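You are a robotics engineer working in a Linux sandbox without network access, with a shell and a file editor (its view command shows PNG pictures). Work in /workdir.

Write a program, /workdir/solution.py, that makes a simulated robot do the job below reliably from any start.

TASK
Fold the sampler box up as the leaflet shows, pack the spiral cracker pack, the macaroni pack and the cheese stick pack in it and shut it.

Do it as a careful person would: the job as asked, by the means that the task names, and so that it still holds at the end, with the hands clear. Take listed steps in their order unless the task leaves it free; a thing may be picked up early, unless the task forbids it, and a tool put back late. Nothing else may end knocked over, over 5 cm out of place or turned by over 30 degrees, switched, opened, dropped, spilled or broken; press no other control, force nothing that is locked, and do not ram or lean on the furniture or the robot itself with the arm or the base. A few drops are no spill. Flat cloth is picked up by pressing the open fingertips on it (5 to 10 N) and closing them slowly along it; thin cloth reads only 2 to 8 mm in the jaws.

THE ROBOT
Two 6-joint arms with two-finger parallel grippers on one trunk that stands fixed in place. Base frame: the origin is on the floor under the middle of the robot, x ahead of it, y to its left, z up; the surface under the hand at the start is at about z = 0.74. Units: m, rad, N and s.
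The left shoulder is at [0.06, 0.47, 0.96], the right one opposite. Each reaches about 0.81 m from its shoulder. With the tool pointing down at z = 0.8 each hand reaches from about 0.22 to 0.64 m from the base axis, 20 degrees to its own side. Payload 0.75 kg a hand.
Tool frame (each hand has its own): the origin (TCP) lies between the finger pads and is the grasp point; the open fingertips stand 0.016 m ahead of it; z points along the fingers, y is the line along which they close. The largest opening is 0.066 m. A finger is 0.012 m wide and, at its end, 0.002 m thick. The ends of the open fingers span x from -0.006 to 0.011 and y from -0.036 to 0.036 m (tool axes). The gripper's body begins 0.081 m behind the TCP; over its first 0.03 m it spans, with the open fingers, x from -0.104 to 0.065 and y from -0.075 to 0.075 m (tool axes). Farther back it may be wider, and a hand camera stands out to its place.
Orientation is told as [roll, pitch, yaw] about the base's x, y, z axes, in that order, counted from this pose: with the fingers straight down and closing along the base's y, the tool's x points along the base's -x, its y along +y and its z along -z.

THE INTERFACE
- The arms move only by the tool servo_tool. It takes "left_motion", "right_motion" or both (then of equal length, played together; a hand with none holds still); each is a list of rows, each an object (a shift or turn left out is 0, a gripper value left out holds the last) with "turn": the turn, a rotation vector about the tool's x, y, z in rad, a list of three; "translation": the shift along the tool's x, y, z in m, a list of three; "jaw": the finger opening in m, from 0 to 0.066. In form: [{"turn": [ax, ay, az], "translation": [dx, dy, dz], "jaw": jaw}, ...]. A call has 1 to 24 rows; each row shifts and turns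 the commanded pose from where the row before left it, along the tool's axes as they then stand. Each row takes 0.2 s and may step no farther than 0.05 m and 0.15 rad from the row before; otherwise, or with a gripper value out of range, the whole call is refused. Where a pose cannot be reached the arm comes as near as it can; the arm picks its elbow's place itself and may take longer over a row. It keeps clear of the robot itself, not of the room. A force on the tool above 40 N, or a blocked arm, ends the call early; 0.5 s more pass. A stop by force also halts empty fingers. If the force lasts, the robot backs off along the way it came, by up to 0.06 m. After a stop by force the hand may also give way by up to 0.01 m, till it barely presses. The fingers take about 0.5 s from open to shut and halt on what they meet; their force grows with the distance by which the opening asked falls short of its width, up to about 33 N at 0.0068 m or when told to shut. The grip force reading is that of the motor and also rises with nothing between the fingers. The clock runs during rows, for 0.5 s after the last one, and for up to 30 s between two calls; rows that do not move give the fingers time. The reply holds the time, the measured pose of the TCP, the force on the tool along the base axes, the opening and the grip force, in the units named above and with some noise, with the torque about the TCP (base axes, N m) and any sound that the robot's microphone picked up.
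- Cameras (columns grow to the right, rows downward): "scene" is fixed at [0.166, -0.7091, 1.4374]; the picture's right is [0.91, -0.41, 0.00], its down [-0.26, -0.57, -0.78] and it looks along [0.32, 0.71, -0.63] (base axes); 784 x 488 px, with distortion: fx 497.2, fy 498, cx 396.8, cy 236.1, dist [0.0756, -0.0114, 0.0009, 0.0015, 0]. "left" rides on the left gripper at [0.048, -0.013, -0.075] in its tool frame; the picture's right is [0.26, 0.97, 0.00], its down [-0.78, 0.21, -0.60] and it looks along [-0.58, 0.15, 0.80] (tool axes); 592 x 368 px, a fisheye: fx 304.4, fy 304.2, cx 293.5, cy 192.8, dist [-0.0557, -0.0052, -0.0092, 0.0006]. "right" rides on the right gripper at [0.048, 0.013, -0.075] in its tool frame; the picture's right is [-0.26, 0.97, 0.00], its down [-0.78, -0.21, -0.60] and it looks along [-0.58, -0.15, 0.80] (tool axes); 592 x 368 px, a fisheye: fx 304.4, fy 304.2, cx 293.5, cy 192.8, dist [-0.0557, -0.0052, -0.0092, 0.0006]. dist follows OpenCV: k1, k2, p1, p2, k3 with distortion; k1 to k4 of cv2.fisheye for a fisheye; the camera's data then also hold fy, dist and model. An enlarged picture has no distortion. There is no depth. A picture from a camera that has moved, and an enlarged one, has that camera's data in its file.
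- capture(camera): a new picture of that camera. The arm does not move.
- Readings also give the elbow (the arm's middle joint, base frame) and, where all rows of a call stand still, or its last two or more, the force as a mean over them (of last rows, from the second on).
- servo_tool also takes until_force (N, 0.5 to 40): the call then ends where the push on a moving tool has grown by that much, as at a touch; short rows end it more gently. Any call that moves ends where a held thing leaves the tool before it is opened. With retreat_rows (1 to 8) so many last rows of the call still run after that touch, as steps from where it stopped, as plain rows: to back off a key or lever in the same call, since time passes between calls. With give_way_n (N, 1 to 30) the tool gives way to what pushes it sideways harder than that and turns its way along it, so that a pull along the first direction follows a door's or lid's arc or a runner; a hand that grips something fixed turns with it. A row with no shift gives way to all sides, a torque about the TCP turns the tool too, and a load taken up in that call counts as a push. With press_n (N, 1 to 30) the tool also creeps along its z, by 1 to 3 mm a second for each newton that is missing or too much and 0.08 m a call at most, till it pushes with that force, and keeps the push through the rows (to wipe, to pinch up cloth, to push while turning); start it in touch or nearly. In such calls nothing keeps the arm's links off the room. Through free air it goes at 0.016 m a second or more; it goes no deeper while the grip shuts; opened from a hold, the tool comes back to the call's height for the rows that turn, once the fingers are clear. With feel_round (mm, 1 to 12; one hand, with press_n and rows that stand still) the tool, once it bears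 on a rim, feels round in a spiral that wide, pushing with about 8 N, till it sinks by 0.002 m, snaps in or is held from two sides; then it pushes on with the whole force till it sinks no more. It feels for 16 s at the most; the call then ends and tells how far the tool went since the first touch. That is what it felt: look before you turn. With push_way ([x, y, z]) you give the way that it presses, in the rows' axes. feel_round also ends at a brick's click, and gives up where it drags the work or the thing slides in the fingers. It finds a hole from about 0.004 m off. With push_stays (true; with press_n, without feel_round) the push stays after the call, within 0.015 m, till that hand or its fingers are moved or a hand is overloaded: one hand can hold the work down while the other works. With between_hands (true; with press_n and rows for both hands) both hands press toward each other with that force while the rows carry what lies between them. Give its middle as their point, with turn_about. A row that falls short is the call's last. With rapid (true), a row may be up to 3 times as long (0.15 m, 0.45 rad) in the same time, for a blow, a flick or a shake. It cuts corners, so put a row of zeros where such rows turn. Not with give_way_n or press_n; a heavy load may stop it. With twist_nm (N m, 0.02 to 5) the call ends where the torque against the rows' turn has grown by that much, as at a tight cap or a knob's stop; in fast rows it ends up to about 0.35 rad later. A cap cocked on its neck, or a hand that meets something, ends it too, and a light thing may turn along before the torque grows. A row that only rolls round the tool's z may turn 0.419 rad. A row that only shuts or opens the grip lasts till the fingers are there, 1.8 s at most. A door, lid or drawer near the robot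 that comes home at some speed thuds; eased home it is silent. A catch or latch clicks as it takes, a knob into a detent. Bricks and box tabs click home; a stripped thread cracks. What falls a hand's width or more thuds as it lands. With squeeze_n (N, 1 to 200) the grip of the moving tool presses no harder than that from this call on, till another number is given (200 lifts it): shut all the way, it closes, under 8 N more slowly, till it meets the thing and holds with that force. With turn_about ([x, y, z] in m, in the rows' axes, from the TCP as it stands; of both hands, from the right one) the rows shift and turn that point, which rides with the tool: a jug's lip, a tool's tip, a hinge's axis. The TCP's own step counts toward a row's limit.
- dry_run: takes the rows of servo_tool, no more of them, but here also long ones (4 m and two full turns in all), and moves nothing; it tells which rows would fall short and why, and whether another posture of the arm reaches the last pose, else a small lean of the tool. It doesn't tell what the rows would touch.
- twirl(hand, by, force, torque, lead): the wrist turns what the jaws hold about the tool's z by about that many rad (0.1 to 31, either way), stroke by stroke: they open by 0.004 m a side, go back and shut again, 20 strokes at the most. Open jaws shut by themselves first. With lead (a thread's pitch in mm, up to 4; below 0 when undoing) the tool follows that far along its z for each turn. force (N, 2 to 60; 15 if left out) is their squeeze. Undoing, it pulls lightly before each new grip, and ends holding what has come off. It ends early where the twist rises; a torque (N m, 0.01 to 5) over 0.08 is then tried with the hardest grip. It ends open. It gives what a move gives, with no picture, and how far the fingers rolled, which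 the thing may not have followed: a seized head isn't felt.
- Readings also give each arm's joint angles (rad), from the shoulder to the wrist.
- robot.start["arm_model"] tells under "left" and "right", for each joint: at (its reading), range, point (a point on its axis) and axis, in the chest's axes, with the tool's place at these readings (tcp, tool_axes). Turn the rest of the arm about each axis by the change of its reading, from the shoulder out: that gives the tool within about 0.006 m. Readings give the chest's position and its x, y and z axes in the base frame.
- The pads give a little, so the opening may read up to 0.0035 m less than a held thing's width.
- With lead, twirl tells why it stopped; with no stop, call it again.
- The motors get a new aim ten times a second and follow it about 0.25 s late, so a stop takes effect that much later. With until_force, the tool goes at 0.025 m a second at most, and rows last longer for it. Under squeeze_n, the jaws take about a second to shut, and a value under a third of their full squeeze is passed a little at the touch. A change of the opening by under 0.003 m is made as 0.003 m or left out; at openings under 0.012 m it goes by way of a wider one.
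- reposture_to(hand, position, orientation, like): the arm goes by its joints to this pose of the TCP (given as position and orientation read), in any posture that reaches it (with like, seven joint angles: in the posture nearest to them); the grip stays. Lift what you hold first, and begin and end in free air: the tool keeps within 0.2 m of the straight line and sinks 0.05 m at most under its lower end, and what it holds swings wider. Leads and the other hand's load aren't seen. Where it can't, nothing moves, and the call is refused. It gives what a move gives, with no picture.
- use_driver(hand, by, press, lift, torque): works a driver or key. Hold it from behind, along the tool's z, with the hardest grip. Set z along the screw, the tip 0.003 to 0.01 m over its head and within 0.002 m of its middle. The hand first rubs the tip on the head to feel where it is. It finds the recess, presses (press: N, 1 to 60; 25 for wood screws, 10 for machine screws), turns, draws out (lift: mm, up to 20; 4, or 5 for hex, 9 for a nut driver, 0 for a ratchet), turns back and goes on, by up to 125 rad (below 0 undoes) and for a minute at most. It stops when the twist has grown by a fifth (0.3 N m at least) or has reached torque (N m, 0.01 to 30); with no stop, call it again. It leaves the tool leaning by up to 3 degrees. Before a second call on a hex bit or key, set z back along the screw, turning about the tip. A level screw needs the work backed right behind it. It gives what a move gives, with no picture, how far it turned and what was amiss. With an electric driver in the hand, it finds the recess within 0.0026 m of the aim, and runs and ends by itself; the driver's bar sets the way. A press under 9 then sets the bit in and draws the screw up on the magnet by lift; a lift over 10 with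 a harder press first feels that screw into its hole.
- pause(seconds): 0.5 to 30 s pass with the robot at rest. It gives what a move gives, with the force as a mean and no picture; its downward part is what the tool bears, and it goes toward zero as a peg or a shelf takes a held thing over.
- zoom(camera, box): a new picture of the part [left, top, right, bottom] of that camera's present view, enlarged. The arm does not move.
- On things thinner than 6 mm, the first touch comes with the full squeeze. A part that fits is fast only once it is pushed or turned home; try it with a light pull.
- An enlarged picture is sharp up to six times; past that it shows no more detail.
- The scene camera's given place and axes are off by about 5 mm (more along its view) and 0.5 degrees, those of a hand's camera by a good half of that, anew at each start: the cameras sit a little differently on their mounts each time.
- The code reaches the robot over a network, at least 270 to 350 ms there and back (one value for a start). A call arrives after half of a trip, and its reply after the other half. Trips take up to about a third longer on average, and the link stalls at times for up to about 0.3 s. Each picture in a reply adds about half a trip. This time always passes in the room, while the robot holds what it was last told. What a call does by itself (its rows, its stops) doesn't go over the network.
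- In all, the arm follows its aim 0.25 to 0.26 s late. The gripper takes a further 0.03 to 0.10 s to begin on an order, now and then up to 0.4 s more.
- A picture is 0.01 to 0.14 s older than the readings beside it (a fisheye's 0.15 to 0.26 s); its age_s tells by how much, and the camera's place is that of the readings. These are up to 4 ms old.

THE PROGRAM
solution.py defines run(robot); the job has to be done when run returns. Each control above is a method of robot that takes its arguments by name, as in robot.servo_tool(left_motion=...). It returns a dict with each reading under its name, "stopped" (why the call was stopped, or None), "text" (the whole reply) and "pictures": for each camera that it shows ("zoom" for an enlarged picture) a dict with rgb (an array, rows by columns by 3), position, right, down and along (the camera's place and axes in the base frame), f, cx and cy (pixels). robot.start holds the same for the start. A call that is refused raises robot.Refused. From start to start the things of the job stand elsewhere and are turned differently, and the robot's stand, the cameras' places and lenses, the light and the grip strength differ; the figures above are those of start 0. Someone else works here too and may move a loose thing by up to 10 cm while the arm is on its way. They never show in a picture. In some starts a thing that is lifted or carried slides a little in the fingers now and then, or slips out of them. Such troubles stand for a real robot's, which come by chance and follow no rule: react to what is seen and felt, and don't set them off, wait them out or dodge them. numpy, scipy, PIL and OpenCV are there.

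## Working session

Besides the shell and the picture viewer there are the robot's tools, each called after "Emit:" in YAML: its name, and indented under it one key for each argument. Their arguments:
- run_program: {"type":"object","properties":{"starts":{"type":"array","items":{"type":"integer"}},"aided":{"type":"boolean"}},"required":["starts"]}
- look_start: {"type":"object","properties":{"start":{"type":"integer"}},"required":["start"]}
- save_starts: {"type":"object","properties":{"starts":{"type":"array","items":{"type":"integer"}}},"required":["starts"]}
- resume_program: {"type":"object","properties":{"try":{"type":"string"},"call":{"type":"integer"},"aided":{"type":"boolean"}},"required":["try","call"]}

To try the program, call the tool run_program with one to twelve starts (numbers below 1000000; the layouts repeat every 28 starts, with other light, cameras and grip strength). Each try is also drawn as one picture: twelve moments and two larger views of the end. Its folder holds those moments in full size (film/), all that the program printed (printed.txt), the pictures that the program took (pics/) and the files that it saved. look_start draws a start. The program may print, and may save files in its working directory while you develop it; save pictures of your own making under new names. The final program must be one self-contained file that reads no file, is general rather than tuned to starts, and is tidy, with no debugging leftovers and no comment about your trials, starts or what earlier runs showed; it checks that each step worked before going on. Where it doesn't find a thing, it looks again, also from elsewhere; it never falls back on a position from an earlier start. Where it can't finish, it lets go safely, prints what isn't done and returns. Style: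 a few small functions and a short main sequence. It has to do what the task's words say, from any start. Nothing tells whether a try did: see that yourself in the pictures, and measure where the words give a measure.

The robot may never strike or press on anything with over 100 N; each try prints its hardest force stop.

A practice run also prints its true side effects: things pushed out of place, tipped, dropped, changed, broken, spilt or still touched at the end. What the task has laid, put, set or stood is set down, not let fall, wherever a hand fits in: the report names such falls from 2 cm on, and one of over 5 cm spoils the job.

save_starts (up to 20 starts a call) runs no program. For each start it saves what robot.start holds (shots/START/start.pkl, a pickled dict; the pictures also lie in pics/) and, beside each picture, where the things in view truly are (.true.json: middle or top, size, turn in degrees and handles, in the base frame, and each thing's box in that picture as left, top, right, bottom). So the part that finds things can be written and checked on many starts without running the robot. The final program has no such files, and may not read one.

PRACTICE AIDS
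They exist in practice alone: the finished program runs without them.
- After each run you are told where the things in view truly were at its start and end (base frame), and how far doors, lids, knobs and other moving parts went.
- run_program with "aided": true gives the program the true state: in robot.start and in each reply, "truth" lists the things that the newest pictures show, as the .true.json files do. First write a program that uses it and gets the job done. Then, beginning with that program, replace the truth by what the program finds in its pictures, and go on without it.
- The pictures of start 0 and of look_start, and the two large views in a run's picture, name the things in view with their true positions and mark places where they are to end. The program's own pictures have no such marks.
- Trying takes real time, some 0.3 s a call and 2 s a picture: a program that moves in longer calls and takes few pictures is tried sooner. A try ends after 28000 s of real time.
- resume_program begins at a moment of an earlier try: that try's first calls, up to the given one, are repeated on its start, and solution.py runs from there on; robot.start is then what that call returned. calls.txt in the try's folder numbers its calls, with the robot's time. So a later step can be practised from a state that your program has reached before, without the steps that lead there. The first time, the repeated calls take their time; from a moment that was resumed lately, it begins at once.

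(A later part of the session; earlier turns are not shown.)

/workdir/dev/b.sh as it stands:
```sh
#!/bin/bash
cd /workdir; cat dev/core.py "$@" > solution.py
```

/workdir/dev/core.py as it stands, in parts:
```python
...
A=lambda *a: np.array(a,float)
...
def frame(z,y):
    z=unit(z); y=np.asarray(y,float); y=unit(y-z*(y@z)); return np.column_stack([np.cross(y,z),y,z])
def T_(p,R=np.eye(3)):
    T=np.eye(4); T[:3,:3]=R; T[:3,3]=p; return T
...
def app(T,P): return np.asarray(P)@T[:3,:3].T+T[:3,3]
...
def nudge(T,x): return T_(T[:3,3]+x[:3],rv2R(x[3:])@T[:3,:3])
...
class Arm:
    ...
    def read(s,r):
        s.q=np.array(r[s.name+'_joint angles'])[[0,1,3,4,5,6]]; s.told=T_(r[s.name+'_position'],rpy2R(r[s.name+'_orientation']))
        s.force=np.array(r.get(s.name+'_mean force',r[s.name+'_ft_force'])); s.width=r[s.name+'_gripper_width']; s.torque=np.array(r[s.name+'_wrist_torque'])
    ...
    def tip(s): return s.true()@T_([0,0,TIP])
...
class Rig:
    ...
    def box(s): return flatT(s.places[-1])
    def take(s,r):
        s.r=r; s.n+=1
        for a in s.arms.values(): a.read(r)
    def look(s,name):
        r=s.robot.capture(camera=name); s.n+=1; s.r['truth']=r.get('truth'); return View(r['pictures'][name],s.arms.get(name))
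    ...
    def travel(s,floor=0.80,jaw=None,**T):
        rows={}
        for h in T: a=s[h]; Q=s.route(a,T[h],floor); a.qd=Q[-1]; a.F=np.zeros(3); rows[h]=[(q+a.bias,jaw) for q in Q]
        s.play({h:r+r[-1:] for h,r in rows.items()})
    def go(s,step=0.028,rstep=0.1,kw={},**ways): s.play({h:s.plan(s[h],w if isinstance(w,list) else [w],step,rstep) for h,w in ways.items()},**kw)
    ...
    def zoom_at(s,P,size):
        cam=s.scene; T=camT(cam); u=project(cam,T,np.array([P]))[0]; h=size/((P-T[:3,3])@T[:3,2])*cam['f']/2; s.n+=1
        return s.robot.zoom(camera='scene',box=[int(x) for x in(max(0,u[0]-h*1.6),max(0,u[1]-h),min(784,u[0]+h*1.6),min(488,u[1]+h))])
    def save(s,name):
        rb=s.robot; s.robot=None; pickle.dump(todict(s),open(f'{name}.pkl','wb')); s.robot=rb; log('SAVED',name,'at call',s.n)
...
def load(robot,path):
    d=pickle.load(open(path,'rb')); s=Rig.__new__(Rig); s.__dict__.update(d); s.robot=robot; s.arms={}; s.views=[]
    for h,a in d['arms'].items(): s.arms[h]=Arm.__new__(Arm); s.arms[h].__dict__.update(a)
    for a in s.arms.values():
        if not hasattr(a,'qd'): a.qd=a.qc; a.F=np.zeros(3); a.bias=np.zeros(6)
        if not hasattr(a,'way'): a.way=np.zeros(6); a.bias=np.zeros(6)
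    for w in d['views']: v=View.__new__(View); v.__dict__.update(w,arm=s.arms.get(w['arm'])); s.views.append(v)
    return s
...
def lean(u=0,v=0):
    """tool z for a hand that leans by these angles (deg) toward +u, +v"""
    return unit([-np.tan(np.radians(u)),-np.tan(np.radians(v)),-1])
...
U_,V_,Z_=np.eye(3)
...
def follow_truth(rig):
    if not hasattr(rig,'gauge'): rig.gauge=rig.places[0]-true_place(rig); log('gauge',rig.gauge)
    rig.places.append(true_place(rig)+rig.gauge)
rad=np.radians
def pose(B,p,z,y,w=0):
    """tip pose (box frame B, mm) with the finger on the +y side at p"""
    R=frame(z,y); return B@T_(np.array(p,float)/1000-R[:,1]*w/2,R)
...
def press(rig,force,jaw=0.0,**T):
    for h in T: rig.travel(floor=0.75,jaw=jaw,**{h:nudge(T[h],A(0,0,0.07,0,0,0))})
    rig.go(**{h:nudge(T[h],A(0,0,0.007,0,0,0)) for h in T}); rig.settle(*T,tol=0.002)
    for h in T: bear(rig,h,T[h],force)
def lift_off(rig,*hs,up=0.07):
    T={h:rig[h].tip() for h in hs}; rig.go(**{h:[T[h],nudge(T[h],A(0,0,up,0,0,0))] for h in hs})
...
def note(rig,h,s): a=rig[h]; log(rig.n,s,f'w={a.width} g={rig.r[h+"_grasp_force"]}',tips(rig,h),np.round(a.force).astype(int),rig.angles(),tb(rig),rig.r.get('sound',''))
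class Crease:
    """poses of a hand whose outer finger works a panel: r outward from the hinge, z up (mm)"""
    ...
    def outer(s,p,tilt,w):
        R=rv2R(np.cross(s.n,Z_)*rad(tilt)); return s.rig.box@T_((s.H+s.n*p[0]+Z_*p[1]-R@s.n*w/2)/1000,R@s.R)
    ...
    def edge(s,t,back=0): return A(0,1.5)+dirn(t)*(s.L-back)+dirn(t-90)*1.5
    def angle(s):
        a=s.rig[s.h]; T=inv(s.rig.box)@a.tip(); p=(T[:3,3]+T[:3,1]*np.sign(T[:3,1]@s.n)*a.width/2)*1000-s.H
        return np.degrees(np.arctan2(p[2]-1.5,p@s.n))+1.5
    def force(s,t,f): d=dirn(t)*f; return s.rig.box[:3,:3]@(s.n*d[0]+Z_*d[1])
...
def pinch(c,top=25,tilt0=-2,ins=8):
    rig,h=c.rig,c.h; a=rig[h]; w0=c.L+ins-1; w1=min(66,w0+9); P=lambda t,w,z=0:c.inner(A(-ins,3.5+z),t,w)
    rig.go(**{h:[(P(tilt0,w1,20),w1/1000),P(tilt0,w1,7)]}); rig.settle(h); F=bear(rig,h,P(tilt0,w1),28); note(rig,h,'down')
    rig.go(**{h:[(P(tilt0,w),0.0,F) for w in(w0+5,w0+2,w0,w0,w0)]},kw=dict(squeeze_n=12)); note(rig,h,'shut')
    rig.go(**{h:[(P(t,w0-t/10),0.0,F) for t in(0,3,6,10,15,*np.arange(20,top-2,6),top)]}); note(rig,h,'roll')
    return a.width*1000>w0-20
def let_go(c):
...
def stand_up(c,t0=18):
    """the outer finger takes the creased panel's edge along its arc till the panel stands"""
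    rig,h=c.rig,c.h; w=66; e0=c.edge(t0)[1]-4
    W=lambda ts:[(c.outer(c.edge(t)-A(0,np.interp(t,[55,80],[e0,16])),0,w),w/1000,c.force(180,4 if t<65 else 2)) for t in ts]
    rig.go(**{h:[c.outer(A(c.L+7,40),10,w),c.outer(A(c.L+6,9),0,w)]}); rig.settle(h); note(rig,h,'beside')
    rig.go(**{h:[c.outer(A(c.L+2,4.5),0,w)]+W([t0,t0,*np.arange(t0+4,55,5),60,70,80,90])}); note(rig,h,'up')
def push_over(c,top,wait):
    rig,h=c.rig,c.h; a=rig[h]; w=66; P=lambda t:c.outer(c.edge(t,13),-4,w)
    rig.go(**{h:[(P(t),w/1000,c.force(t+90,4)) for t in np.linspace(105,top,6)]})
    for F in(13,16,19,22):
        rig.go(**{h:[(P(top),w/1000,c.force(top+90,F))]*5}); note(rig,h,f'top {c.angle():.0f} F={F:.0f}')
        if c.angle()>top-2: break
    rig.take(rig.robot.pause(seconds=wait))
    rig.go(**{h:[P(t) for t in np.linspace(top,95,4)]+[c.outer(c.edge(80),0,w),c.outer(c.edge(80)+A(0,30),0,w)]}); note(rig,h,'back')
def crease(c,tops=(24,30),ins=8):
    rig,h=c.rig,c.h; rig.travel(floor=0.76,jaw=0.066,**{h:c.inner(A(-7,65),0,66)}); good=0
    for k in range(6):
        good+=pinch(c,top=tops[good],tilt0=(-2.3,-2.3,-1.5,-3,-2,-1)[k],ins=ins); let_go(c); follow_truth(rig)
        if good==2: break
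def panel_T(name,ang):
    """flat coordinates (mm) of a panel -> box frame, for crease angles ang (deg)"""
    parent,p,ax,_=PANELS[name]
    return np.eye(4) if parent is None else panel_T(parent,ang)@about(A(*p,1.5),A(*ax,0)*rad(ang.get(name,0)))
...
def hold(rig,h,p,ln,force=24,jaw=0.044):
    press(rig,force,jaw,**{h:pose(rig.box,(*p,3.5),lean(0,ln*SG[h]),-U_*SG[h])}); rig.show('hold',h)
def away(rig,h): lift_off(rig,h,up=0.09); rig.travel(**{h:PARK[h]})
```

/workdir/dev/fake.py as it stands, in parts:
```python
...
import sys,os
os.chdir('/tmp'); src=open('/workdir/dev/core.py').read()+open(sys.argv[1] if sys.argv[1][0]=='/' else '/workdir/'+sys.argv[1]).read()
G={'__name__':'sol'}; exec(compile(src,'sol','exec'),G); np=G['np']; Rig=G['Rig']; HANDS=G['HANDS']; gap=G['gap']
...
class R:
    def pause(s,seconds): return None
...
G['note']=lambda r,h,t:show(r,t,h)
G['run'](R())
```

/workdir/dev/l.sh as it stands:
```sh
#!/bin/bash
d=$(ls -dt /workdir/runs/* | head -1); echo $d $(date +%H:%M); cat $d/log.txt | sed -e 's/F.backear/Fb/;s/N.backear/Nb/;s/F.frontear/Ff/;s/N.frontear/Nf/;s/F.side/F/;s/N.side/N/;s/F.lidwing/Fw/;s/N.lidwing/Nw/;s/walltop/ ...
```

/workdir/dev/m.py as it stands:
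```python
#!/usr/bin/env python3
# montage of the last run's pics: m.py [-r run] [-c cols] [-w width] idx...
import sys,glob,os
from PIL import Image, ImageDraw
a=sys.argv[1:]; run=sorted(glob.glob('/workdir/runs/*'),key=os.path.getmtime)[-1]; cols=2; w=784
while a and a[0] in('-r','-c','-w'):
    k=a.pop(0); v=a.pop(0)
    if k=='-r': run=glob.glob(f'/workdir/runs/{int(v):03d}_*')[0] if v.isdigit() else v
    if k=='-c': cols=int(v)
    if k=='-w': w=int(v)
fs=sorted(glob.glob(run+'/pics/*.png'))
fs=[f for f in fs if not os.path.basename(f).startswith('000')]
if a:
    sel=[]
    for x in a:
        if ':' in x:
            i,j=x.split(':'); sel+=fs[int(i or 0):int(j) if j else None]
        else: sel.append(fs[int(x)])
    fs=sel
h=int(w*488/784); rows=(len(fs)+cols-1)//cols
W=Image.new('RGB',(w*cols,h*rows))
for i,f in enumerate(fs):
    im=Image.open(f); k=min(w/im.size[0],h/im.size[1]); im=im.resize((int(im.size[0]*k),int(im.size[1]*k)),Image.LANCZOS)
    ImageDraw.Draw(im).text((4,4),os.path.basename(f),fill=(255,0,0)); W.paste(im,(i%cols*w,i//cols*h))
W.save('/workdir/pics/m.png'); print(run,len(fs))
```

Emit:
resume_program:
  try: "runs/045_start13"
  call: 305
  aided: true

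```text
start 13: the program ran to its end; ended at 743 s after 24 calls; force stops 0; side effects: sampler lid is still touched; picture: runs/047_start13/film.png
truly, at the start (base frame, m): sampler box middle [0.411, 0.001, 0.741], turned -179.0 degrees; spiral cracker pack middle [0.624, 0.186, 0.754], turned 34.0 degrees; sampler box inside top [0.411, -0.001, 0.743], turned -179.0 degrees; macaroni pack middle [0.476, 0.299, 0.754], turned 73.0 degrees; cheese stick pack middle [0.37, -0.385, 0.754], turned -119.0 degrees; sampler box right back ear middle [0.301, -0.107, 0.741], turned to 0.0 degrees (shut 90.0, open 0.0); sampler box back wall middle [0.413, -0.106, 0.741], turned to -0.0 degrees (shut 90.0, open 0.0); sampler box right side middle [0.299, -0.001, 0.741], turned to 0.0 degrees (shut 90.0, open 0.0); sampler box right lid wing middle [0.312, -0.213, 0.741], turned to 0.0 degrees (shut 90.0, open 0.0); sampler box lid middle [0.414, -0.208, 0.741], turned to 0.0 degrees (shut 90.0, open 0.0); sampler box right front ear middle [0.298, 0.107, 0.741], turned to -0.0 degrees (shut 90.0, open 0.0); sampler box inner wall middle [0.409, 0.166, 0.741], turned to -0.0 degrees (shut 90.0, open 0.0); sampler box wall top middle [0.409, 0.137, 0.741], turned to -0.0 degrees (shut 90.0, open 0.0); sampler box front wall middle [0.41, 0.108, 0.741], turned to -0.0 degrees (shut 90.0, open 0.0); sampler box left back ear middle [0.525, -0.104, 0.741], turned to 0.0 degrees (shut 90.0, open 0.0); sampler box leaflet middle [0.641, -0.124, 0.89], turned -90.0 degrees
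truly, at the end (base frame, m): sampler box middle [0.393, 0.066, 0.741], turned 178.0 degrees; spiral cracker pack middle [0.624, 0.186, 0.754], turned 34.0 degrees; sampler box inside top [0.393, 0.064, 0.743], turned 178.0 degrees; macaroni pack middle [0.478, 0.298, 0.754], turned 73.0 degrees; cheese stick pack middle [0.37, -0.385, 0.754], turned -119.0 degrees; sampler box lid flap middle [0.396, 0.124, 0.833], turned to 102.3 degrees (shut 90.0, open 0.0); sampler box lid middle [0.393, 0.05, 0.823], turned to 71.4 degrees (shut 90.0, open 0.0); sampler box wall top middle [0.396, 0.145, 0.792], turned to 91.1 degrees (shut 90.0, open 0.0); sampler box front wall middle [0.397, 0.148, 0.767], turned to 89.4 degrees (shut 90.0, open 0.0); sampler box left lid wing middle [0.471, 0.058, 0.807], turned to 101.8 degrees (shut 90.0, open 0.0); sampler box inner wall middle [0.396, 0.141, 0.767], turned to 88.1 degrees (shut 90.0, open 0.0); sampler box right lid wing middle [0.31, 0.065, 0.806], turned to 87.8 degrees (shut 90.0, open 0.0); sampler box right side middle [0.307, 0.07, 0.767], turned to 89.8 degrees (shut 90.0, open 0.0); sampler box left side middle [0.48, 0.063, 0.767], turned to 89.9 degrees (shut 90.0, open 0.0); sampler box back wall middle [0.39, -0.018, 0.767], turned to 85.0 degrees (shut 90.0, open 0.0); sampler box right back ear middle [0.332, -0.01, 0.767], turned to 89.7 degrees (shut 90.0, open 0.0)
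truly, parts that move: sampler box right back ear turns from 90 (shut) to 0 (open) degrees: 0 at the start, 0 to 94.1 on the way, 89.7 at the end; sampler box back wall turns from 90 (shut) to 0 (open) degrees: -0 at the start, -0 to 90.7 on the way, 85 at the end; sampler box right side turns from 90 (shut) to 0 (open) degrees: 0 at the start, 0 to 89.8 on the way, 89.8 at the end; sampler box right lid wing turns from 90 (shut) to 0 (open) degrees: 0 at the start, 0 to 88 on the way, 87.8 at the end; sampler box lid turns from 90 (shut) to 0 (open) degrees: 0 at the start, -1.5 to 92.3 on the way, 71.4 at the end; sampler box right front ear turns from 90 (shut) to 0 (open) degrees: -0 at the start, -0 to 90.8 on the way, 89.6 at the end; sampler box inner wall turns from 90 (shut) to 0 (open) degrees: -0 at the start, -0 to 88.1 on the way, 88.1 at the end; sampler box wall top turns from 90 (shut) to 0 (open) degrees: -0 at the start, -0 to 91.5 on the way, 91.1 at the end
```

```bash
cd /workdir && dev/l.sh 220 70; python3 dev/m.py -c 3 -w 500
```

```text
/workdir/runs/047_start13 19:26
311 hold w=0.0 g=25.4 [0.3 79. 54.6] [0.3 79. 54.6] [0 1 16] front=90 inner=88 Fb=93 F=90 lid=-2 flap=103 Nb=94 Nf=90 Nw=86 N=89 top=92 ([0.394, 0.061], 177.0) 
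314 behind w=0.0 g=24.4 [6.5 -256.4 47.5] [6.5 -256.4 47.5] [-2 -2 3] back=31 front=90 inner=88 Fw=102 F=90 lid=-2 flap=103 Nf=90 Nw=86 N=89 top=92 ([0.394, 0.061], 177.0) 
315 up w=0.0 g=24.4 [-1.3 -87.1 180.1] [-1.3 -87.1 180.1] [-4 -4 0] back=84 front=90 inner=88 Fw=102 F=90 lid=7 flap=103 Nf=90 Nw=86 N=89 top=92 ([0.394, 0.061], 177.0) 
316 lid 30 w=0.0 g=24.4 [-0.2 -22.1 165.6] [-0.2 -22.1 165.6] [-4 -6 1] back=91 front=90 inner=88 Fw=102 F=90 lid=27 flap=103 Nf=91 Nw=86 N=90 top=91 ([0.394, 0.061], 177.0) 
318 lid 60 w=0.0 g=24.4 [-1.2 28.2 117.9] [-1.2 28.2 117.9] [-5 -8 1] back=91 front=90 inner=88 Fw=102 F=90 lid=58 flap=103 Nf=91 Nw=88 N=90 top=91 ([0.394, 0.061], 177.0) 
320 alone w=0.0 g=24.1 [-1.3 28.9 118.5] [-1.3 28.9 118.5] [-1 -4 2] back=91 front=89 inner=88 Fw=102 F=90 lid=58 flap=103 Nf=90 Nw=88 N=90 top=91 ([0.394, 0.061], 177.0) 
321 lid 75 w=0.0 g=24.4 [-1.5 44.3 87.6] [-1.5 44.3 87.6] [-5 -8 2] back=91 front=89 inner=88 Fw=102 F=90 lid=74 flap=102 Nf=90 Nw=88 N=90 top=91 ([0.394, 0.063], 177.0) 
323 lid 88 w=0.0 g=24.1 [-1.7 49. 57.1] [-1.7 49. 57.1] [-6 -8 2] back=91 front=89 inner=88 Fw=102 F=90 lid=88 flap=102 Nf=90 Nw=88 N=90 top=91 ([0.394, 0.064], 177.0) 
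325 press w=0.0 g=24.1 [-2. 48. 46.9] [-2. 48. 46.9] [-5 -9 11] back=91 front=89 inner=88 Fw=102 F=90 lid=92 flap=102 Nf=90 Nw=88 N=90 top=91 ([0.394, 0.063], 178.0) 
326 held w=0.0 g=24.4 [-1.3 49. 48.5] [-1.3 49. 48.5] [-4 -8 12] back=91 front=89 inner=88 Fw=102 F=90 lid=92 flap=103 Nf=90 Nw=88 N=90 top=91 ([0.394, 0.064], 178.0) 
327 off w=0.0 g=24.6 [-4.9 45.9 104.5] [-4.9 45.9 104.5] [1 0 -3] back=85 front=89 inner=88 Fw=102 F=90 lid=72 flap=102 Nf=90 Nw=88 N=90 top=91 ([0.393, 0.066], 178.0) 
328 later w=0.0 g=24.4 [-4.6 46.5 108.3] [-4.6 46.5 108.3] [2 2 -3] back=85 front=89 inner=88 Fw=102 F=90 lid=72 flap=102 Nf=90 Nw=88 N=90 top=91 ([0.393, 0.066], 178.0) 
/workdir/runs/047_start13 5
```

View /workdir/pics/m.png

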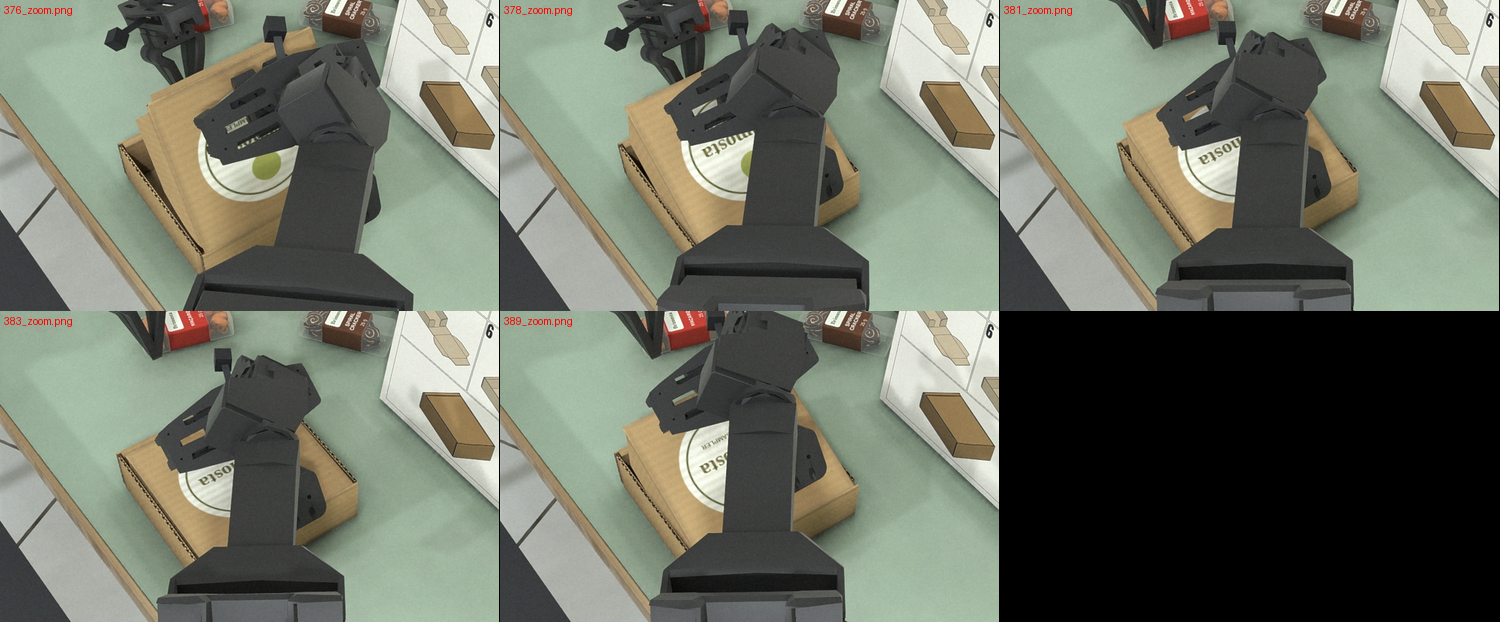

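```bash
cd /workdir; python3 - <<'EOF'
s=open('dev/core.py').read()
s=s.replace("def push_over(c,top,wait):","def push_over(c,top,wait,forces=(13,16,19,22),f0=4):").replace("c.force(t+90,4)) for t in np.linspace(105,top,6)","c.force(t+90,f0)) for t in np.linspace(105,top,6)").replace("for F in(13,16,19,22):","for F in forces:")
open('dev/core.py','w').write(s)
EOF
cat > dev/steps.py <<'EOF'
def back_wall(rig,h='right'):
    c=Crease(rig,h,(0,-285.6),(0,-1),V_,42.9,lv=0); crease(c); stand_up(c)
    at=lambda b,f,z=1.5,out=0:app(panel_T('flap',dict(back=b,flap=f)),A(0,-328.5+16,z))+out*A(0,-np.cos(rad(b)),np.sin(rad(b)))
    rig.go(**{h:[(pose(rig.box,at(0,90,0),-Z_,V_,-w/1000),w/1000) for w in(55,44,33,22,11,3,0,0,0)]},kw=dict(squeeze_n=15)); note(rig,h,'grip')
    P=lambda b,f:pose(rig.box,at(b,f,out=b/30),lean(0,b+f-90),V_)
    rig.go(**{h:[P(b,90-b) for b in np.linspace(0,90,18)]}); note(rig,h,'back wall')
    rig.go(**{h:[P(b,100-b*10/9) for b in np.linspace(90,0,18)]}); note(rig,h,'flap')
    rig.take(rig.robot.pause(seconds=6))
    rig.go(**{h:[P(0,f) for f in(90,80,70)]+[(P(0,70),0.03)]*3+[nudge(P(0,70),A(0,-0.015,0.06,0,0,0))]}); note(rig,h,'off')
def wings(rig,h='right'):
    for sg in(1,-1):
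        c=Crease(rig,h,(82*sg,-225),(sg,0),U_,43.3); crease(c,(24,27)); stand_up(c); push_over(c,152,6,(3,5,8,11),2); follow_truth(rig)
def back_up(rig,h='right'):
    def P(b,ln,z=0): return pose(rig.box,app(panel_T('near_wing',dict(back=b,near_wing=90)),A(-112,-235,1.5))+Z_*z,lean(0,ln),U_)
    rig.travel(floor=0.80,jaw=0.036,**{h:P(0,-35,50)}); rig.go(**{h:P(0,-35)}); note(rig,h,'astride')
    rig.go(**{h:[(P(0,-35),0.0)]*4},kw=dict(squeeze_n=8)); note(rig,h,'grip')
    rig.go(**{h:[P(b,-35+b*0.5) for b in np.linspace(0,90,16)]}); note(rig,h,'up')
    rig.take(rig.robot.pause(seconds=6))
    rig.go(**{h:[P(b,-35+b*0.5) for b in np.linspace(90,45,6)]+[(P(45,-12),0.03)]*3+[nudge(P(45,-12),A(0,0.02,0.06,0,0,0))]}); note(rig,h,'off')
def horn(rig,ln):
    R=frame(lean(0,ln),-U_); return rig.box@T_(A(0,78,54.5)/1000+R[:,0]*0.006,R)
def shut(rig,h='right'):
    def P(b,l,out=0): return pose(rig.box,app(panel_T('lid',dict(back=b,lid=l)),A(0,-255,-3-out)),lean(0,-55+l*0.17),U_)
    press(rig,18,0.044,left=horn(rig,50)); note(rig,'left','hold'); F=rig['left'].F
    T=P(15,0); rig.travel(floor=0.80,jaw=0.0,**{h:nudge(T,A(0,-0.11,0.16,0,0,0))}); rig.go(**{h:[T@T_([0,0,-0.08]),T]}); note(rig,h,'behind')
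    rig.go(**{h:[P(b,0) for b in np.linspace(15,90,12)]+[P(90,l) for l in np.linspace(0,64,10)]}); note(rig,h,'lid 64'); rig.save('lid64'); rig.zoom_at(app(rig.box,A(0,0.05,0.08)),0.2)
    rig.go(left=[(horn(rig,ln),None,F) for ln in np.linspace(50,24,8)],right=[P(90,l) for l in np.linspace(64,58,8)]); note(rig,'left','horn'); rig.look('left')
    rig.go(**{h:[P(90,l) for l in np.linspace(58,70,6)]}); note(rig,h,'lid 70')
    rig.go(left=[(horn(rig,ln),None,F) for ln in np.linspace(24,32,6)],right=[P(90,l) for l in np.linspace(70,80,6)]); note(rig,h,'lid 80'); rig.look('left')
    T=rig['left'].tip(); rig.go(left=[T,nudge(T,A(0,0.006,0.008,0,0,0)),nudge(T,A(0,0.04,0.05,0,0,0))]); note(rig,h,'alone')
    T=P(90,90,-2); rig.go(**{h:[P(90,85),T]+[(T,None,4)]*3}); note(rig,h,'press'); rig.take(rig.robot.pause(seconds=8)); note(rig,h,'held')
    lift_off(rig,h,up=0.12); note(rig,h,'off'); rig.take(rig.robot.pause(seconds=10)); note(rig,h,'later'); rig.zoom_at(app(rig.box,A(0,-0.02,0.06)),0.3)
EOF
cat > dev/e2.py <<'EOF'
def run(robot):
    rig=load(robot,'/workdir/runs/044_start13/front.pkl')
    lift_off(rig,'left'); hold(rig,'left',(0,-10),20,jaw=0.066); back_wall(rig); follow_truth(rig); rig.save('flap')
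    wings(rig); rig.save('wings'); back_up(rig); away(rig,'right'); lift_off(rig,'left',up=0.09); follow_truth(rig); rig.save('back'); shut(rig)
EOF
cat dev/steps.py dev/e2.py > /tmp/x.py; python3 dev/fake.py /tmp/x.py | awk '!s[$0]++'
```

```text
-- flap 590
-- wings 738
off r[0.94 0.24 1.65 0.08 1.06 2.49] -dq=-0.345
-- back 759
-- lid64 778
```

```bash
cd /workdir && dev/b.sh dev/steps.py dev/e2.py
```

```text
(no output)
```

Emit:
resume_program:
  try: "runs/044_start13"
  call: 220
  aided: true

```text
start 13: the program ran to its end; ended at 762 s after 111 calls; force stops 0; side effects: none; picture: runs/048_start13/film.png
truly, at the start (base frame, m): sampler box middle [0.411, 0.001, 0.741], turned -179.0 degrees; spiral cracker pack middle [0.624, 0.186, 0.754], turned 34.0 degrees; sampler box inside top [0.411, -0.001, 0.743], turned -179.0 degrees; macaroni pack middle [0.476, 0.299, 0.754], turned 73.0 degrees; cheese stick pack middle [0.37, -0.385, 0.754], turned -119.0 degrees; sampler box right back ear middle [0.301, -0.107, 0.741], turned to 0.0 degrees (shut 90.0, open 0.0); sampler box back wall middle [0.413, -0.106, 0.741], turned to -0.0 degrees (shut 90.0, open 0.0); sampler box right side middle [0.299, -0.001, 0.741], turned to 0.0 degrees (shut 90.0, open 0.0); sampler box right lid wing middle [0.312, -0.213, 0.741], turned to 0.0 degrees (shut 90.0, open 0.0); sampler box lid middle [0.414, -0.208, 0.741], turned to 0.0 degrees (shut 90.0, open 0.0); sampler box right front ear middle [0.298, 0.107, 0.741], turned to -0.0 degrees (shut 90.0, open 0.0); sampler box inner wall middle [0.409, 0.166, 0.741], turned to -0.0 degrees (shut 90.0, open 0.0); sampler box wall top middle [0.409, 0.137, 0.741], turned to -0.0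 degrees (shut 90.0, open 0.0); sampler box front wall middle [0.41, 0.108, 0.741], turned to -0.0 degrees (shut 90.0, open 0.0); sampler box left back ear middle [0.525, -0.104, 0.741], turned to 0.0 degrees (shut 90.0, open 0.0); sampler box leaflet middle [0.641, -0.124, 0.89], turned -90.0 degrees
truly, at the end (base frame, m): sampler box middle [0.399, 0.049, 0.741], turned 180.0 degrees; spiral cracker pack middle [0.624, 0.186, 0.754], turned 34.0 degrees; sampler box inside top [0.399, 0.048, 0.743], turned 180.0 degrees; macaroni pack middle [0.476, 0.299, 0.754], turned 73.0 degrees; cheese stick pack middle [0.37, -0.385, 0.754], turned -119.0 degrees; sampler box wall top middle [0.399, 0.128, 0.793], turned to 88.5 degrees (shut 90.0, open 0.0); sampler box front wall middle [0.399, 0.131, 0.767], turned to 89.4 degrees (shut 90.0, open 0.0); sampler box inner wall middle [0.399, 0.124, 0.768], turned to 90.7 degrees (shut 90.0, open 0.0); sampler box right front ear middle [0.342, 0.128, 0.767], turned to 89.6 degrees (shut 90.0, open 0.0); sampler box right side middle [0.312, 0.049, 0.767], turned to 89.2 degrees (shut 90.0, open 0.0); sampler box left side middle [0.486, 0.049, 0.767], turned to 89.9 degrees (shut 90.0, open 0.0); sampler box right back ear middle [0.341, -0.027, 0.767], turned to 94.1 degrees (shut 90.0, open 0.0); sampler box left back ear middle [0.457, -0.028, 0.767], turned to 92.9 degrees (shut 90.0, open 0.0); sampler box back wall middle [0.399, -0.058, 0.744], turned to 4.9 degrees (shut 90.0, open 0.0); sampler box lid middle [0.399, -0.16, 0.75], turned to -1.4 degrees (shut 90.0, open 0.0); sampler box right lid wing middle [0.303, -0.162, 0.765], turned to 47.9 degrees (shut 90.0, open 0.0)
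truly, parts that move: sampler box right back ear turns from 90 (shut) to 0 (open) degrees: 0 at the start, 0 to 94.3 on the way, 94.1 at the end; sampler box back wall turns from 90 (shut) to 0 (open) degrees: -0 at the start, -1.4 to 82.8 on the way, 4.9 at the end; sampler box right side turns from 90 (shut) to 0 (open) degrees: 0 at the start, 0 to 89.2 on the way, 89.2 at the end; sampler box right lid wing turns from 90 (shut) to 0 (open) degrees: 0 at the start, 0 to 87.8 on the way, 47.9 at the end; sampler box lid turns from 90 (shut) to 0 (open) degrees: 0 at the start, -1.8 to 1.1 on the way, -1.4 at the end; sampler box right front ear turns from 90 (shut) to 0 (open) degrees: -0 at the start, -0 to 92 on the way, 89.6 at the end; sampler box inner wall turns from 90 (shut) to 0 (open) degrees: -0 at the start, -0 to 128.8 on the way, 90.7 at the end; sampler box wall top turns from 90 (shut) to 0 (open) degrees: -0 at the start, -0 to 89.4 on the way, 88.5 at the end
```

```bash
cd /workdir && sed -i 's/s\/  \*\/ \/g;/s\/ \\(front=\\(89\\|90\\)\\|inner=\\(8[6-9]\\|9[0-2]\\)\\|top=\\(8[89]\\|9[0-2]\\)\\|[FN][fb]\\?=\\(89\\|9[0-4]\\)\\)\\b\/\/g;s\/  *\/ \/g;/' dev/l.sh && dev/l.sh 200 90 '^[^ ]+ (roll|open|up|grip|back|flap|off|top|astr|hold|beh|lid|horn|alone|press|held|later)|TEXT|UNR|SAVED|TIGHT'; python3 dev/m.py -c 2 -w 600
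```

```text
/workdir/runs/048_start13 19:37
227 hold t=510 | l [-1.4 -8.5 3.8] c[-11 16 -29] F[0 0 24] | ([0.397, 0.052, 0.741], 180.0) 
235 roll w=0.0471 g=9.4 [-2. -321.6 20.8] [-1.4 -278.7 1.5] [-5 -5 28] flap=31 ([0.397, 0.052], 180.0) 
236 open w=0.066 g=0.1 [-3. -332.5 44. ] [-1.8 -272.1 17.5] [3 2 -4] flap=10 ([0.397, 0.052], 180.0) 
240 roll w=0.0434 g=6.8 [-1.9 -317.6 23.9] [-1.6 -280.2 1.9] [-3 -5 28] flap=47 ([0.397, 0.052], 180.0) 
241 open w=0.0655 g=0.0 [-3.7 -334.4 47.7] [-3.1 -278.2 14.1] [4 3 -4] flap=20 ([0.397, 0.052], 180.0) 
243 up w=0.066 g=2.1 [2.9 -289.4 28.3] [3.3 -223.4 28.1] [-4 -6 2] flap=85 ([0.397, 0.052], 180.0) 
244 grip w=0.0179 g=0.1 [-0.2 -299.4 26.9] [-0.2 -281.5 26.8] [3 2 -3] lid=1 flap=69 ([0.397, 0.052], 180.0) 
245 back wall w=0.0021 g=17.4 [-1. -82.2 229.9] [-1. -80.1 229.8] [-6 -10 -4] back=83 ([0.397, 0.052], 180.0) 
246 flap w=0.0021 g=16.9 [-0.9 -282.2 27.8] [-0.9 -280.1 27.4] [1 0 3] flap=98 ([0.397, 0.052], 180.0) 
248 off w=0.0302 g=0.1 [2. -320.7 82.4] [1.9 -292.4 92.9] [0 0 -4] back=3 flap=56 ([0.397, 0.052], 180.0) 
SAVED flap at call 248
256 roll w=0.0322 g=0.0 [75.8 -226.3 2.3] [105.3 -226.3 15.1] [1 4 18] Fw=4 ([0.397, 0.052], 180.0) 
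257 open w=0.066 g=0.1 [69.1 -225.7 21.2] [129.3 -226.4 48.3] [4 3 -4] Fw=4 ([0.397, 0.052], 180.0) 
264 roll w=0.0439 g=7.5 [77.1 -225.7 2.3] [116.1 -225.5 22.5] [11 8 12] Fw=37 ([0.397, 0.051], 179.0) 
265 open w=0.0658 g=0.1 [72. -227.6 18.2] [130.5 -227.4 48.4] [0 1 -4] back=2 Fw=14 ([0.396, 0.051], 179.0) 
268 up w=0.066 g=0.1 [26.6 -233. 28.1] [92.6 -234.4 28.6] [10 1 -3] Fw=58 lid=-2 ([0.393, 0.048], 176.0) 
270 top 131 F=3 w=0.066 g=0.2 [2.6 -232. 21.3] [68.4 -234.1 17.9] [7 0 5] Fw=93 flap=56 ([0.393, 0.048], 176.0) 
271 top 137 F=5 w=0.066 g=0.2 [1. -232.1 20. ] [66.8 -234. 16.4] [8 1 6] Fw=97 flap=56 ([0.393, 0.048], 176.0) 
272 top 148 F=8 w=0.066 g=0.5 [-2.1 -232.8 17.7] [63.7 -234.3 13.6] [8 -1 8] Fw=110 flap=56 ([0.393, 0.048], 176.0) 
273 top 171 F=11 w=0.066 g=0.3 [-10.1 -233. 11.8] [55.7 -234. 6.5] [9 1 9] Fw=158 flap=56 ([0.393, 0.048], 176.0) 
275 back w=0.0658 g=0.1 [26.1 -225.8 71.9] [91.9 -225.6 71.6] [0 0 -3] back=2 Fw=99 ([0.393, 0.048], 176.0) 
284 roll w=0.0504 g=8.9 [-118.8 -226.6 23.2] [-73. -225.9 2.2] [-5 -7 29] Nw=35 ([0.393, 0.048], 176.0) 
285 open w=0.0658 g=0.1 [-129.2 -222.8 50.8] [-69.3 -220.9 23.6] [3 2 -4] Nw=12 ([0.393, 0.048], 176.0) 
291 roll w=0.0455 g=7.4 [-115.4 -227.6 23.2] [-75.1 -227.2 2. ] [-4 -8 28] Nw=48 ([0.393, 0.048], 176.0) 
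292 open w=0.0658 g=0.1 [-128.7 -223.9 51.6] [-70.3 -222.6 21.2] [4 3 -3] Nw=20 ([0.393, 0.048], 176.0) 
294 up w=0.066 g=0.2 [-91.9 -222.7 29.4] [-25.9 -221.6 28.2] [-9 -5 2] Nw=59 ([0.397, 0.05], 179.0) 
296 top 136 F=3 w=0.066 g=0.7 [-67.6 -219.4 16. ] [-1.7 -218. 19.4] [-8 -1 4] flap=56 Nw=88 ([0.398, 0.05], 179.0) 
297 top 141 F=5 w=0.066 g=0.4 [-66.6 -219.6 14.8] [-0.7 -218.2 18.3] [-8 0 5] flap=56 Nw=87 ([0.398, 0.05], 179.0) 
298 top 147 F=8 w=0.066 g=0.9 [-65.3 -222. 13. ] [0.6 -220.5 16.7] [-5 2 5] flap=56 Nw=87 ([0.399, 0.05], 180.0) 
299 top 155 F=11 w=0.066 g=0.2 [-65. -223.5 10.1] [0.9 -222.2 13.6] [-5 3 4] flap=56 Nw=86 ([0.399, 0.05], 180.0) 
301 back w=0.0658 g=0.1 [-93. -221.4 74.7] [-27.2 -220.9 74.4] [0 1 -3] lid=-1 Nw=50 ([0.399, 0.05], -180.0) 
SAVED wings at call 301
303 astride w=0.0359 g=0.1 [-95.5 -233.5 33.1] [-59.6 -233.7 33.5] [-1 -1 2] lid=-1 flap=56 Nw=48 ([0.399, 0.05], -180.0) 
304 grip w=0.0 g=0.1 [-76.1 -233.5 32.5] [-76.1 -233.5 32.5] [0 0 1] lid=-1 flap=56 Nw=48 ([0.399, 0.05], 180.0) 
305 up w=0.0 g=0.2 [-92.6 -48.9 150.9] [-92.6 -48.9 150.9] [-4 -11 -2] back=5 lid=-1 ([0.399, 0.05], 180.0) 
307 off w=0.0299 g=0.2 [-104.4 -145.3 190.6] [-74.5 -144.7 190.2] [1 0 -2] back=5 Nw=48 ([0.399, 0.05], 180.0) 
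SAVED back at call 310
316 hold w=0.0439 g=0.1 [20.2 74.3 56. ] [-23.7 74.2 56.2] [3 -1 20] back=5 lid=-1 ([0.399, 0.05], 180.0) 
318 behind w=0.0005 g=0.1 [9. -246.2 48.3] [9.5 -246.2 48.3] [-3 -2 3] Fw=99 lid=-1 flap=56 Nw=48 ([0.399, 0.05], 180.0) 
319 lid 64 w=0.0005 g=0.0 [-4.7 29. 110.7] [-4.2 29. 110.7] [-4 -6 1] back=5 lid=-1 ([0.399, 0.05], 180.0) 
SAVED lid64 at call 319
321 horn w=0.0437 g=0.1 [19.9 74.2 54.5] [-23.8 74.3 55. ] [-8 7 23] back=5 lid=-1 ([0.399, 0.05], 180.0) 
323 lid 70 w=0.0005 g=0.2 [-4.4 35.1 99.1] [-3.9 35.1 99.1] [-5 -6 1] back=5 front=91 lid=-1 ([0.399, 0.05], 180.0) 
324 lid 80 w=0.0005 g=0.1 [-5.7 41.5 76.8] [-5.2 41.5 76.8] [-4 -6 1] back=5 lid=-1 ([0.399, 0.05], 180.0) 
326 alone w=0.0005 g=0.1 [-5.3 42. 77.6] [-4.8 42. 77.6] [-4 -7 2] back=5 lid=-1 ([0.399, 0.049], 180.0) 
327 press w=0.0005 g=0.0 [-8.2 36.1 38.4] [-7.7 36.1 38.4] [0 -1 2] back=5 lid=-1 ([0.399, 0.049], 180.0) 
328 held w=0.0005 g=0.0 [-9.7 35.9 36.9] [-9.2 35.9 36.9] [0 -1 1] back=5 lid=-1 ([0.399, 0.049], 180.0) 
329 off w=0.0005 g=0.0 [-18.4 38.5 151.1] [-17.9 38.5 151. ] [2 1 -4] back=5 lid=-1 ([0.399, 0.049], 180.0) 
330 later w=0.0005 g=0.1 [-18.3 39.5 155.8] [-17.8 39.5 155.8] [1 1 -3] back=5 lid=-1 ([0.399, 0.049], 180.0) 
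/workdir/runs/048_start13 4
```

View /workdir/pics/m.png

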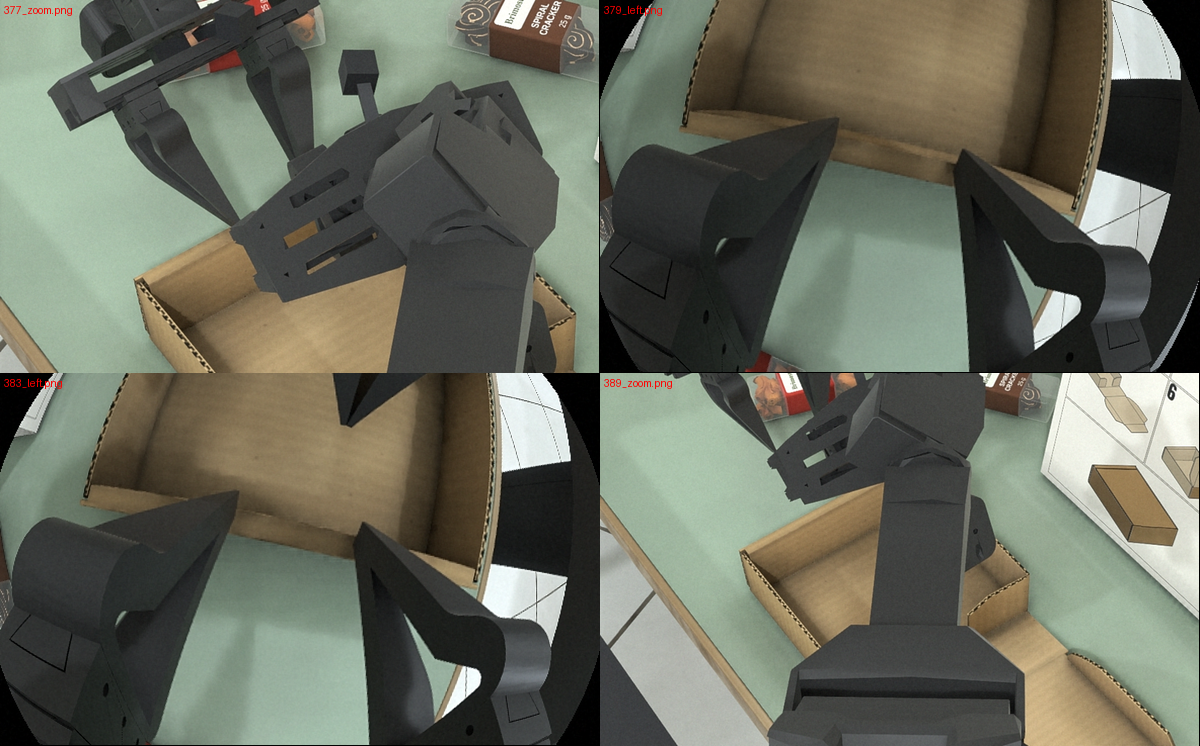

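```bash
cd /workdir; python3 - <<'EOF'
s=open('dev/core.py').read()
s=s.replace("return a.width*1000>w0-20","return a.width*1000>w0-15 and rig.r[h+'_grasp_force']>2")
open('dev/core.py','w').write(s)
s=open('dev/steps.py').read()
a=s.index('def wings'); b=s.index('def back_up')
s=s[:a]+"""def wings(rig,h='right'):
    lift_off(rig,'left',up=0.09); hold(rig,'left',(0,-126),20,jaw=0.044)
    for sg in(1,-1):
        c=Crease(rig,h,(82*sg,-228),(sg,0),U_,43.3,lv=0.22); crease(c,(24,27)); stand_up(c); P=lambda t:c.outer(c.edge(t,13),-4,66)
        rig.go(**{h:[(P(t),0.066,c.force(t+90,np.interp(t,[105,175],[3,9]))) for t in(*np.linspace(105,175,7),175,175,175)]}); note(rig,h,f'top {c.angle():.0f}')
        rig.go(**{h:[P(t) for t in np.linspace(170,95,4)]+[c.outer(c.edge(80),0,66),c.outer(c.edge(80)+A(0,30),0,66)]}); note(rig,h,'back'); follow_truth(rig)
    lift_off(rig,'left',up=0.09); hold(rig,'left',(0,-10),20,jaw=0.066)
"""+s[b:]
open('dev/steps.py','w').write(s)
EOF
cat > dev/e2.py <<'EOF'
def run(robot):
    rig=load(robot,'/workdir/runs/048_start13/flap.pkl')
    wings(rig); rig.save('wings'); back_up(rig); away(rig,'right'); lift_off(rig,'left',up=0.09); follow_truth(rig); rig.save('back'); shut(rig)
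EOF
cat dev/steps.py dev/e2.py > /tmp/x.py; sed -i "s/^G\['run'\]/G['pinch_']=G['pinch']; G['pinch']=lambda *a,**k:G['pinch_'](*a,**k) or True\nG['run']/" dev/fake.py; python3 dev/fake.py /tmp/x.py | awk '!s[$0]++'; dev/b.sh dev/steps.py dev/e2.py
```

```text
roll r[ 0.65  0.62  1.8  -0.3   0.25  2.44] q4=0.25
open r[ 0.64  0.57  1.78 -0.25  0.31  2.38] q4=0.251
roll r[ 0.66  0.61  1.83 -0.54  0.2   2.67] q4=0.195
open r[ 0.66  0.56  1.82 -0.43  0.25  2.55] q4=0.196
-- wings 649
off r[0.94 0.24 1.65 0.08 1.06 2.5 ] -dq=-0.348
-- back 669
-- lid64 688
```

```bash
cd /workdir && sed -i 's/(82\*sg,-228),(sg,0),U_,43.3,lv=0.22/(82*sg,-232),(sg,0),U_,43.3,lv=0.1/' dev/steps.py; cat dev/steps.py dev/e2.py > /tmp/x.py; python3 dev/fake.py /tmp/x.py | awk '!s[$0]++'; dev/b.sh dev/steps.py dev/e2.py
```

```text
open r[ 0.68  0.59  1.73 -0.46  0.44  2.61] hands=0.01
open r[ 0.7   0.58  1.77 -0.61  0.39  2.75] hands=0.01
back r[0.63 0.58 1.52 0.04 0.97 2.19] hands=0.008
open r[0.72 0.55 1.82 0.34 1.05 2.12] hands=0.011
open r[0.71 0.58 1.78 0.35 1.11 2.1 ] hands=0.01
back r[0.8  0.34 1.94 0.04 0.77 2.35] hands=0.009
-- wings 649
off r[0.94 0.24 1.65 0.08 1.06 2.5 ] -dq=-0.348
-- back 670
-- lid64 688
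```

Emit:
resume_program:
  try: "runs/048_start13"
  call: 248
  aided: true

```text
start 13: the program ran to its end; ended at 759 s after 86 calls; force stops 0; side effects: sampler flap is still touched; picture: runs/049_start13/film.png
truly, at the start (base frame, m): sampler box middle [0.411, 0.001, 0.741], turned -179.0 degrees; spiral cracker pack middle [0.624, 0.186, 0.754], turned 34.0 degrees; sampler box inside top [0.411, -0.001, 0.743], turned -179.0 degrees; macaroni pack middle [0.476, 0.299, 0.754], turned 73.0 degrees; cheese stick pack middle [0.37, -0.385, 0.754], turned -119.0 degrees; sampler box right back ear middle [0.301, -0.107, 0.741], turned to 0.0 degrees (shut 90.0, open 0.0); sampler box back wall middle [0.413, -0.106, 0.741], turned to -0.0 degrees (shut 90.0, open 0.0); sampler box right side middle [0.299, -0.001, 0.741], turned to 0.0 degrees (shut 90.0, open 0.0); sampler box right lid wing middle [0.312, -0.213, 0.741], turned to 0.0 degrees (shut 90.0, open 0.0); sampler box lid middle [0.414, -0.208, 0.741], turned to 0.0 degrees (shut 90.0, open 0.0); sampler box right front ear middle [0.298, 0.107, 0.741], turned to -0.0 degrees (shut 90.0, open 0.0); sampler box inner wall middle [0.409, 0.166, 0.741], turned to -0.0 degrees (shut 90.0, open 0.0); sampler box wall top middle [0.409, 0.137, 0.741], turned to -0.0 degrees (shut 90.0, open 0.0); sampler box front wall middle [0.41, 0.108, 0.741], turned to -0.0 degrees (shut 90.0, open 0.0); sampler box left back ear middle [0.525, -0.104, 0.741], turned to 0.0 degrees (shut 90.0, open 0.0); sampler box leaflet middle [0.641, -0.124, 0.89], turned -90.0 degrees
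truly, at the end (base frame, m): spiral cracker pack middle [0.624, 0.186, 0.754], turned 34.0 degrees; macaroni pack middle [0.476, 0.299, 0.754], turned 73.0 degrees; cheese stick pack middle [0.37, -0.385, 0.754], turned -119.0 degrees; sampler box lid flap middle [0.39, 0.15, 0.832], turned to -0.2 degrees (shut 90.0, open 0.0); sampler box wall top middle [0.39, 0.143, 0.792], turned to 90.8 degrees (shut 90.0, open 0.0); sampler box front wall middle [0.39, 0.147, 0.767], turned to 89.4 degrees (shut 90.0, open 0.0); sampler box inner wall middle [0.39, 0.14, 0.767], turned to 88.4 degrees (shut 90.0, open 0.0); sampler box lid middle [0.39, 0.055, 0.81], turned to 80.6 degrees (shut 90.0, open 0.0); sampler box left lid wing middle [0.471, 0.063, 0.791], turned to 93.0 degrees (shut 90.0, open 0.0); sampler box right lid wing middle [0.308, 0.062, 0.791], turned to 87.9 degrees (shut 90.0, open 0.0); sampler box left side middle [0.477, 0.066, 0.767], turned to 89.9 degrees (shut 90.0, open 0.0); sampler box right side middle [0.303, 0.064, 0.767], turned to 89.3 degrees (shut 90.0, open 0.0); sampler box back wall middle [0.391, -0.018, 0.767], turned to 86.4 degrees (shut 90.0, open 0.0); sampler box leaflet middle [0.641, -0.124, 0.89], turned -90.0 degrees
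truly, parts that move: sampler box right back ear turns from 90 (shut) to 0 (open) degrees: 0 at the start, 0 to 94.3 on the way, 89.7 at the end; sampler box back wall turns from 90 (shut) to 0 (open) degrees: -0 at the start, -0 to 90.6 on the way, 86.4 at the end; sampler box right side turns from 90 (shut) to 0 (open) degrees: 0 at the start, 0 to 89.3 on the way, 89.3 at the end; sampler box right lid wing turns from 90 (shut) to 0 (open) degrees: 0 at the start, 0 to 172 on the way, 87.9 at the end; sampler box lid turns from 90 (shut) to 0 (open) degrees: 0 at the start, -1 to 89 on the way, 80.6 at the end; sampler box right front ear turns from 90 (shut) to 0 (open) degrees: -0 at the start, -0 to 89.7 on the way, 89.6 at the end; sampler box inner wall turns from 90 (shut) to 0 (open) degrees: -0 at the start, -0 to 90.5 on the way, 88.4 at the end; sampler box wall top turns from 90 (shut) to 0 (open) degrees: -0 at the start, -0 to 90.9 on the way, 90.8 at the end
```

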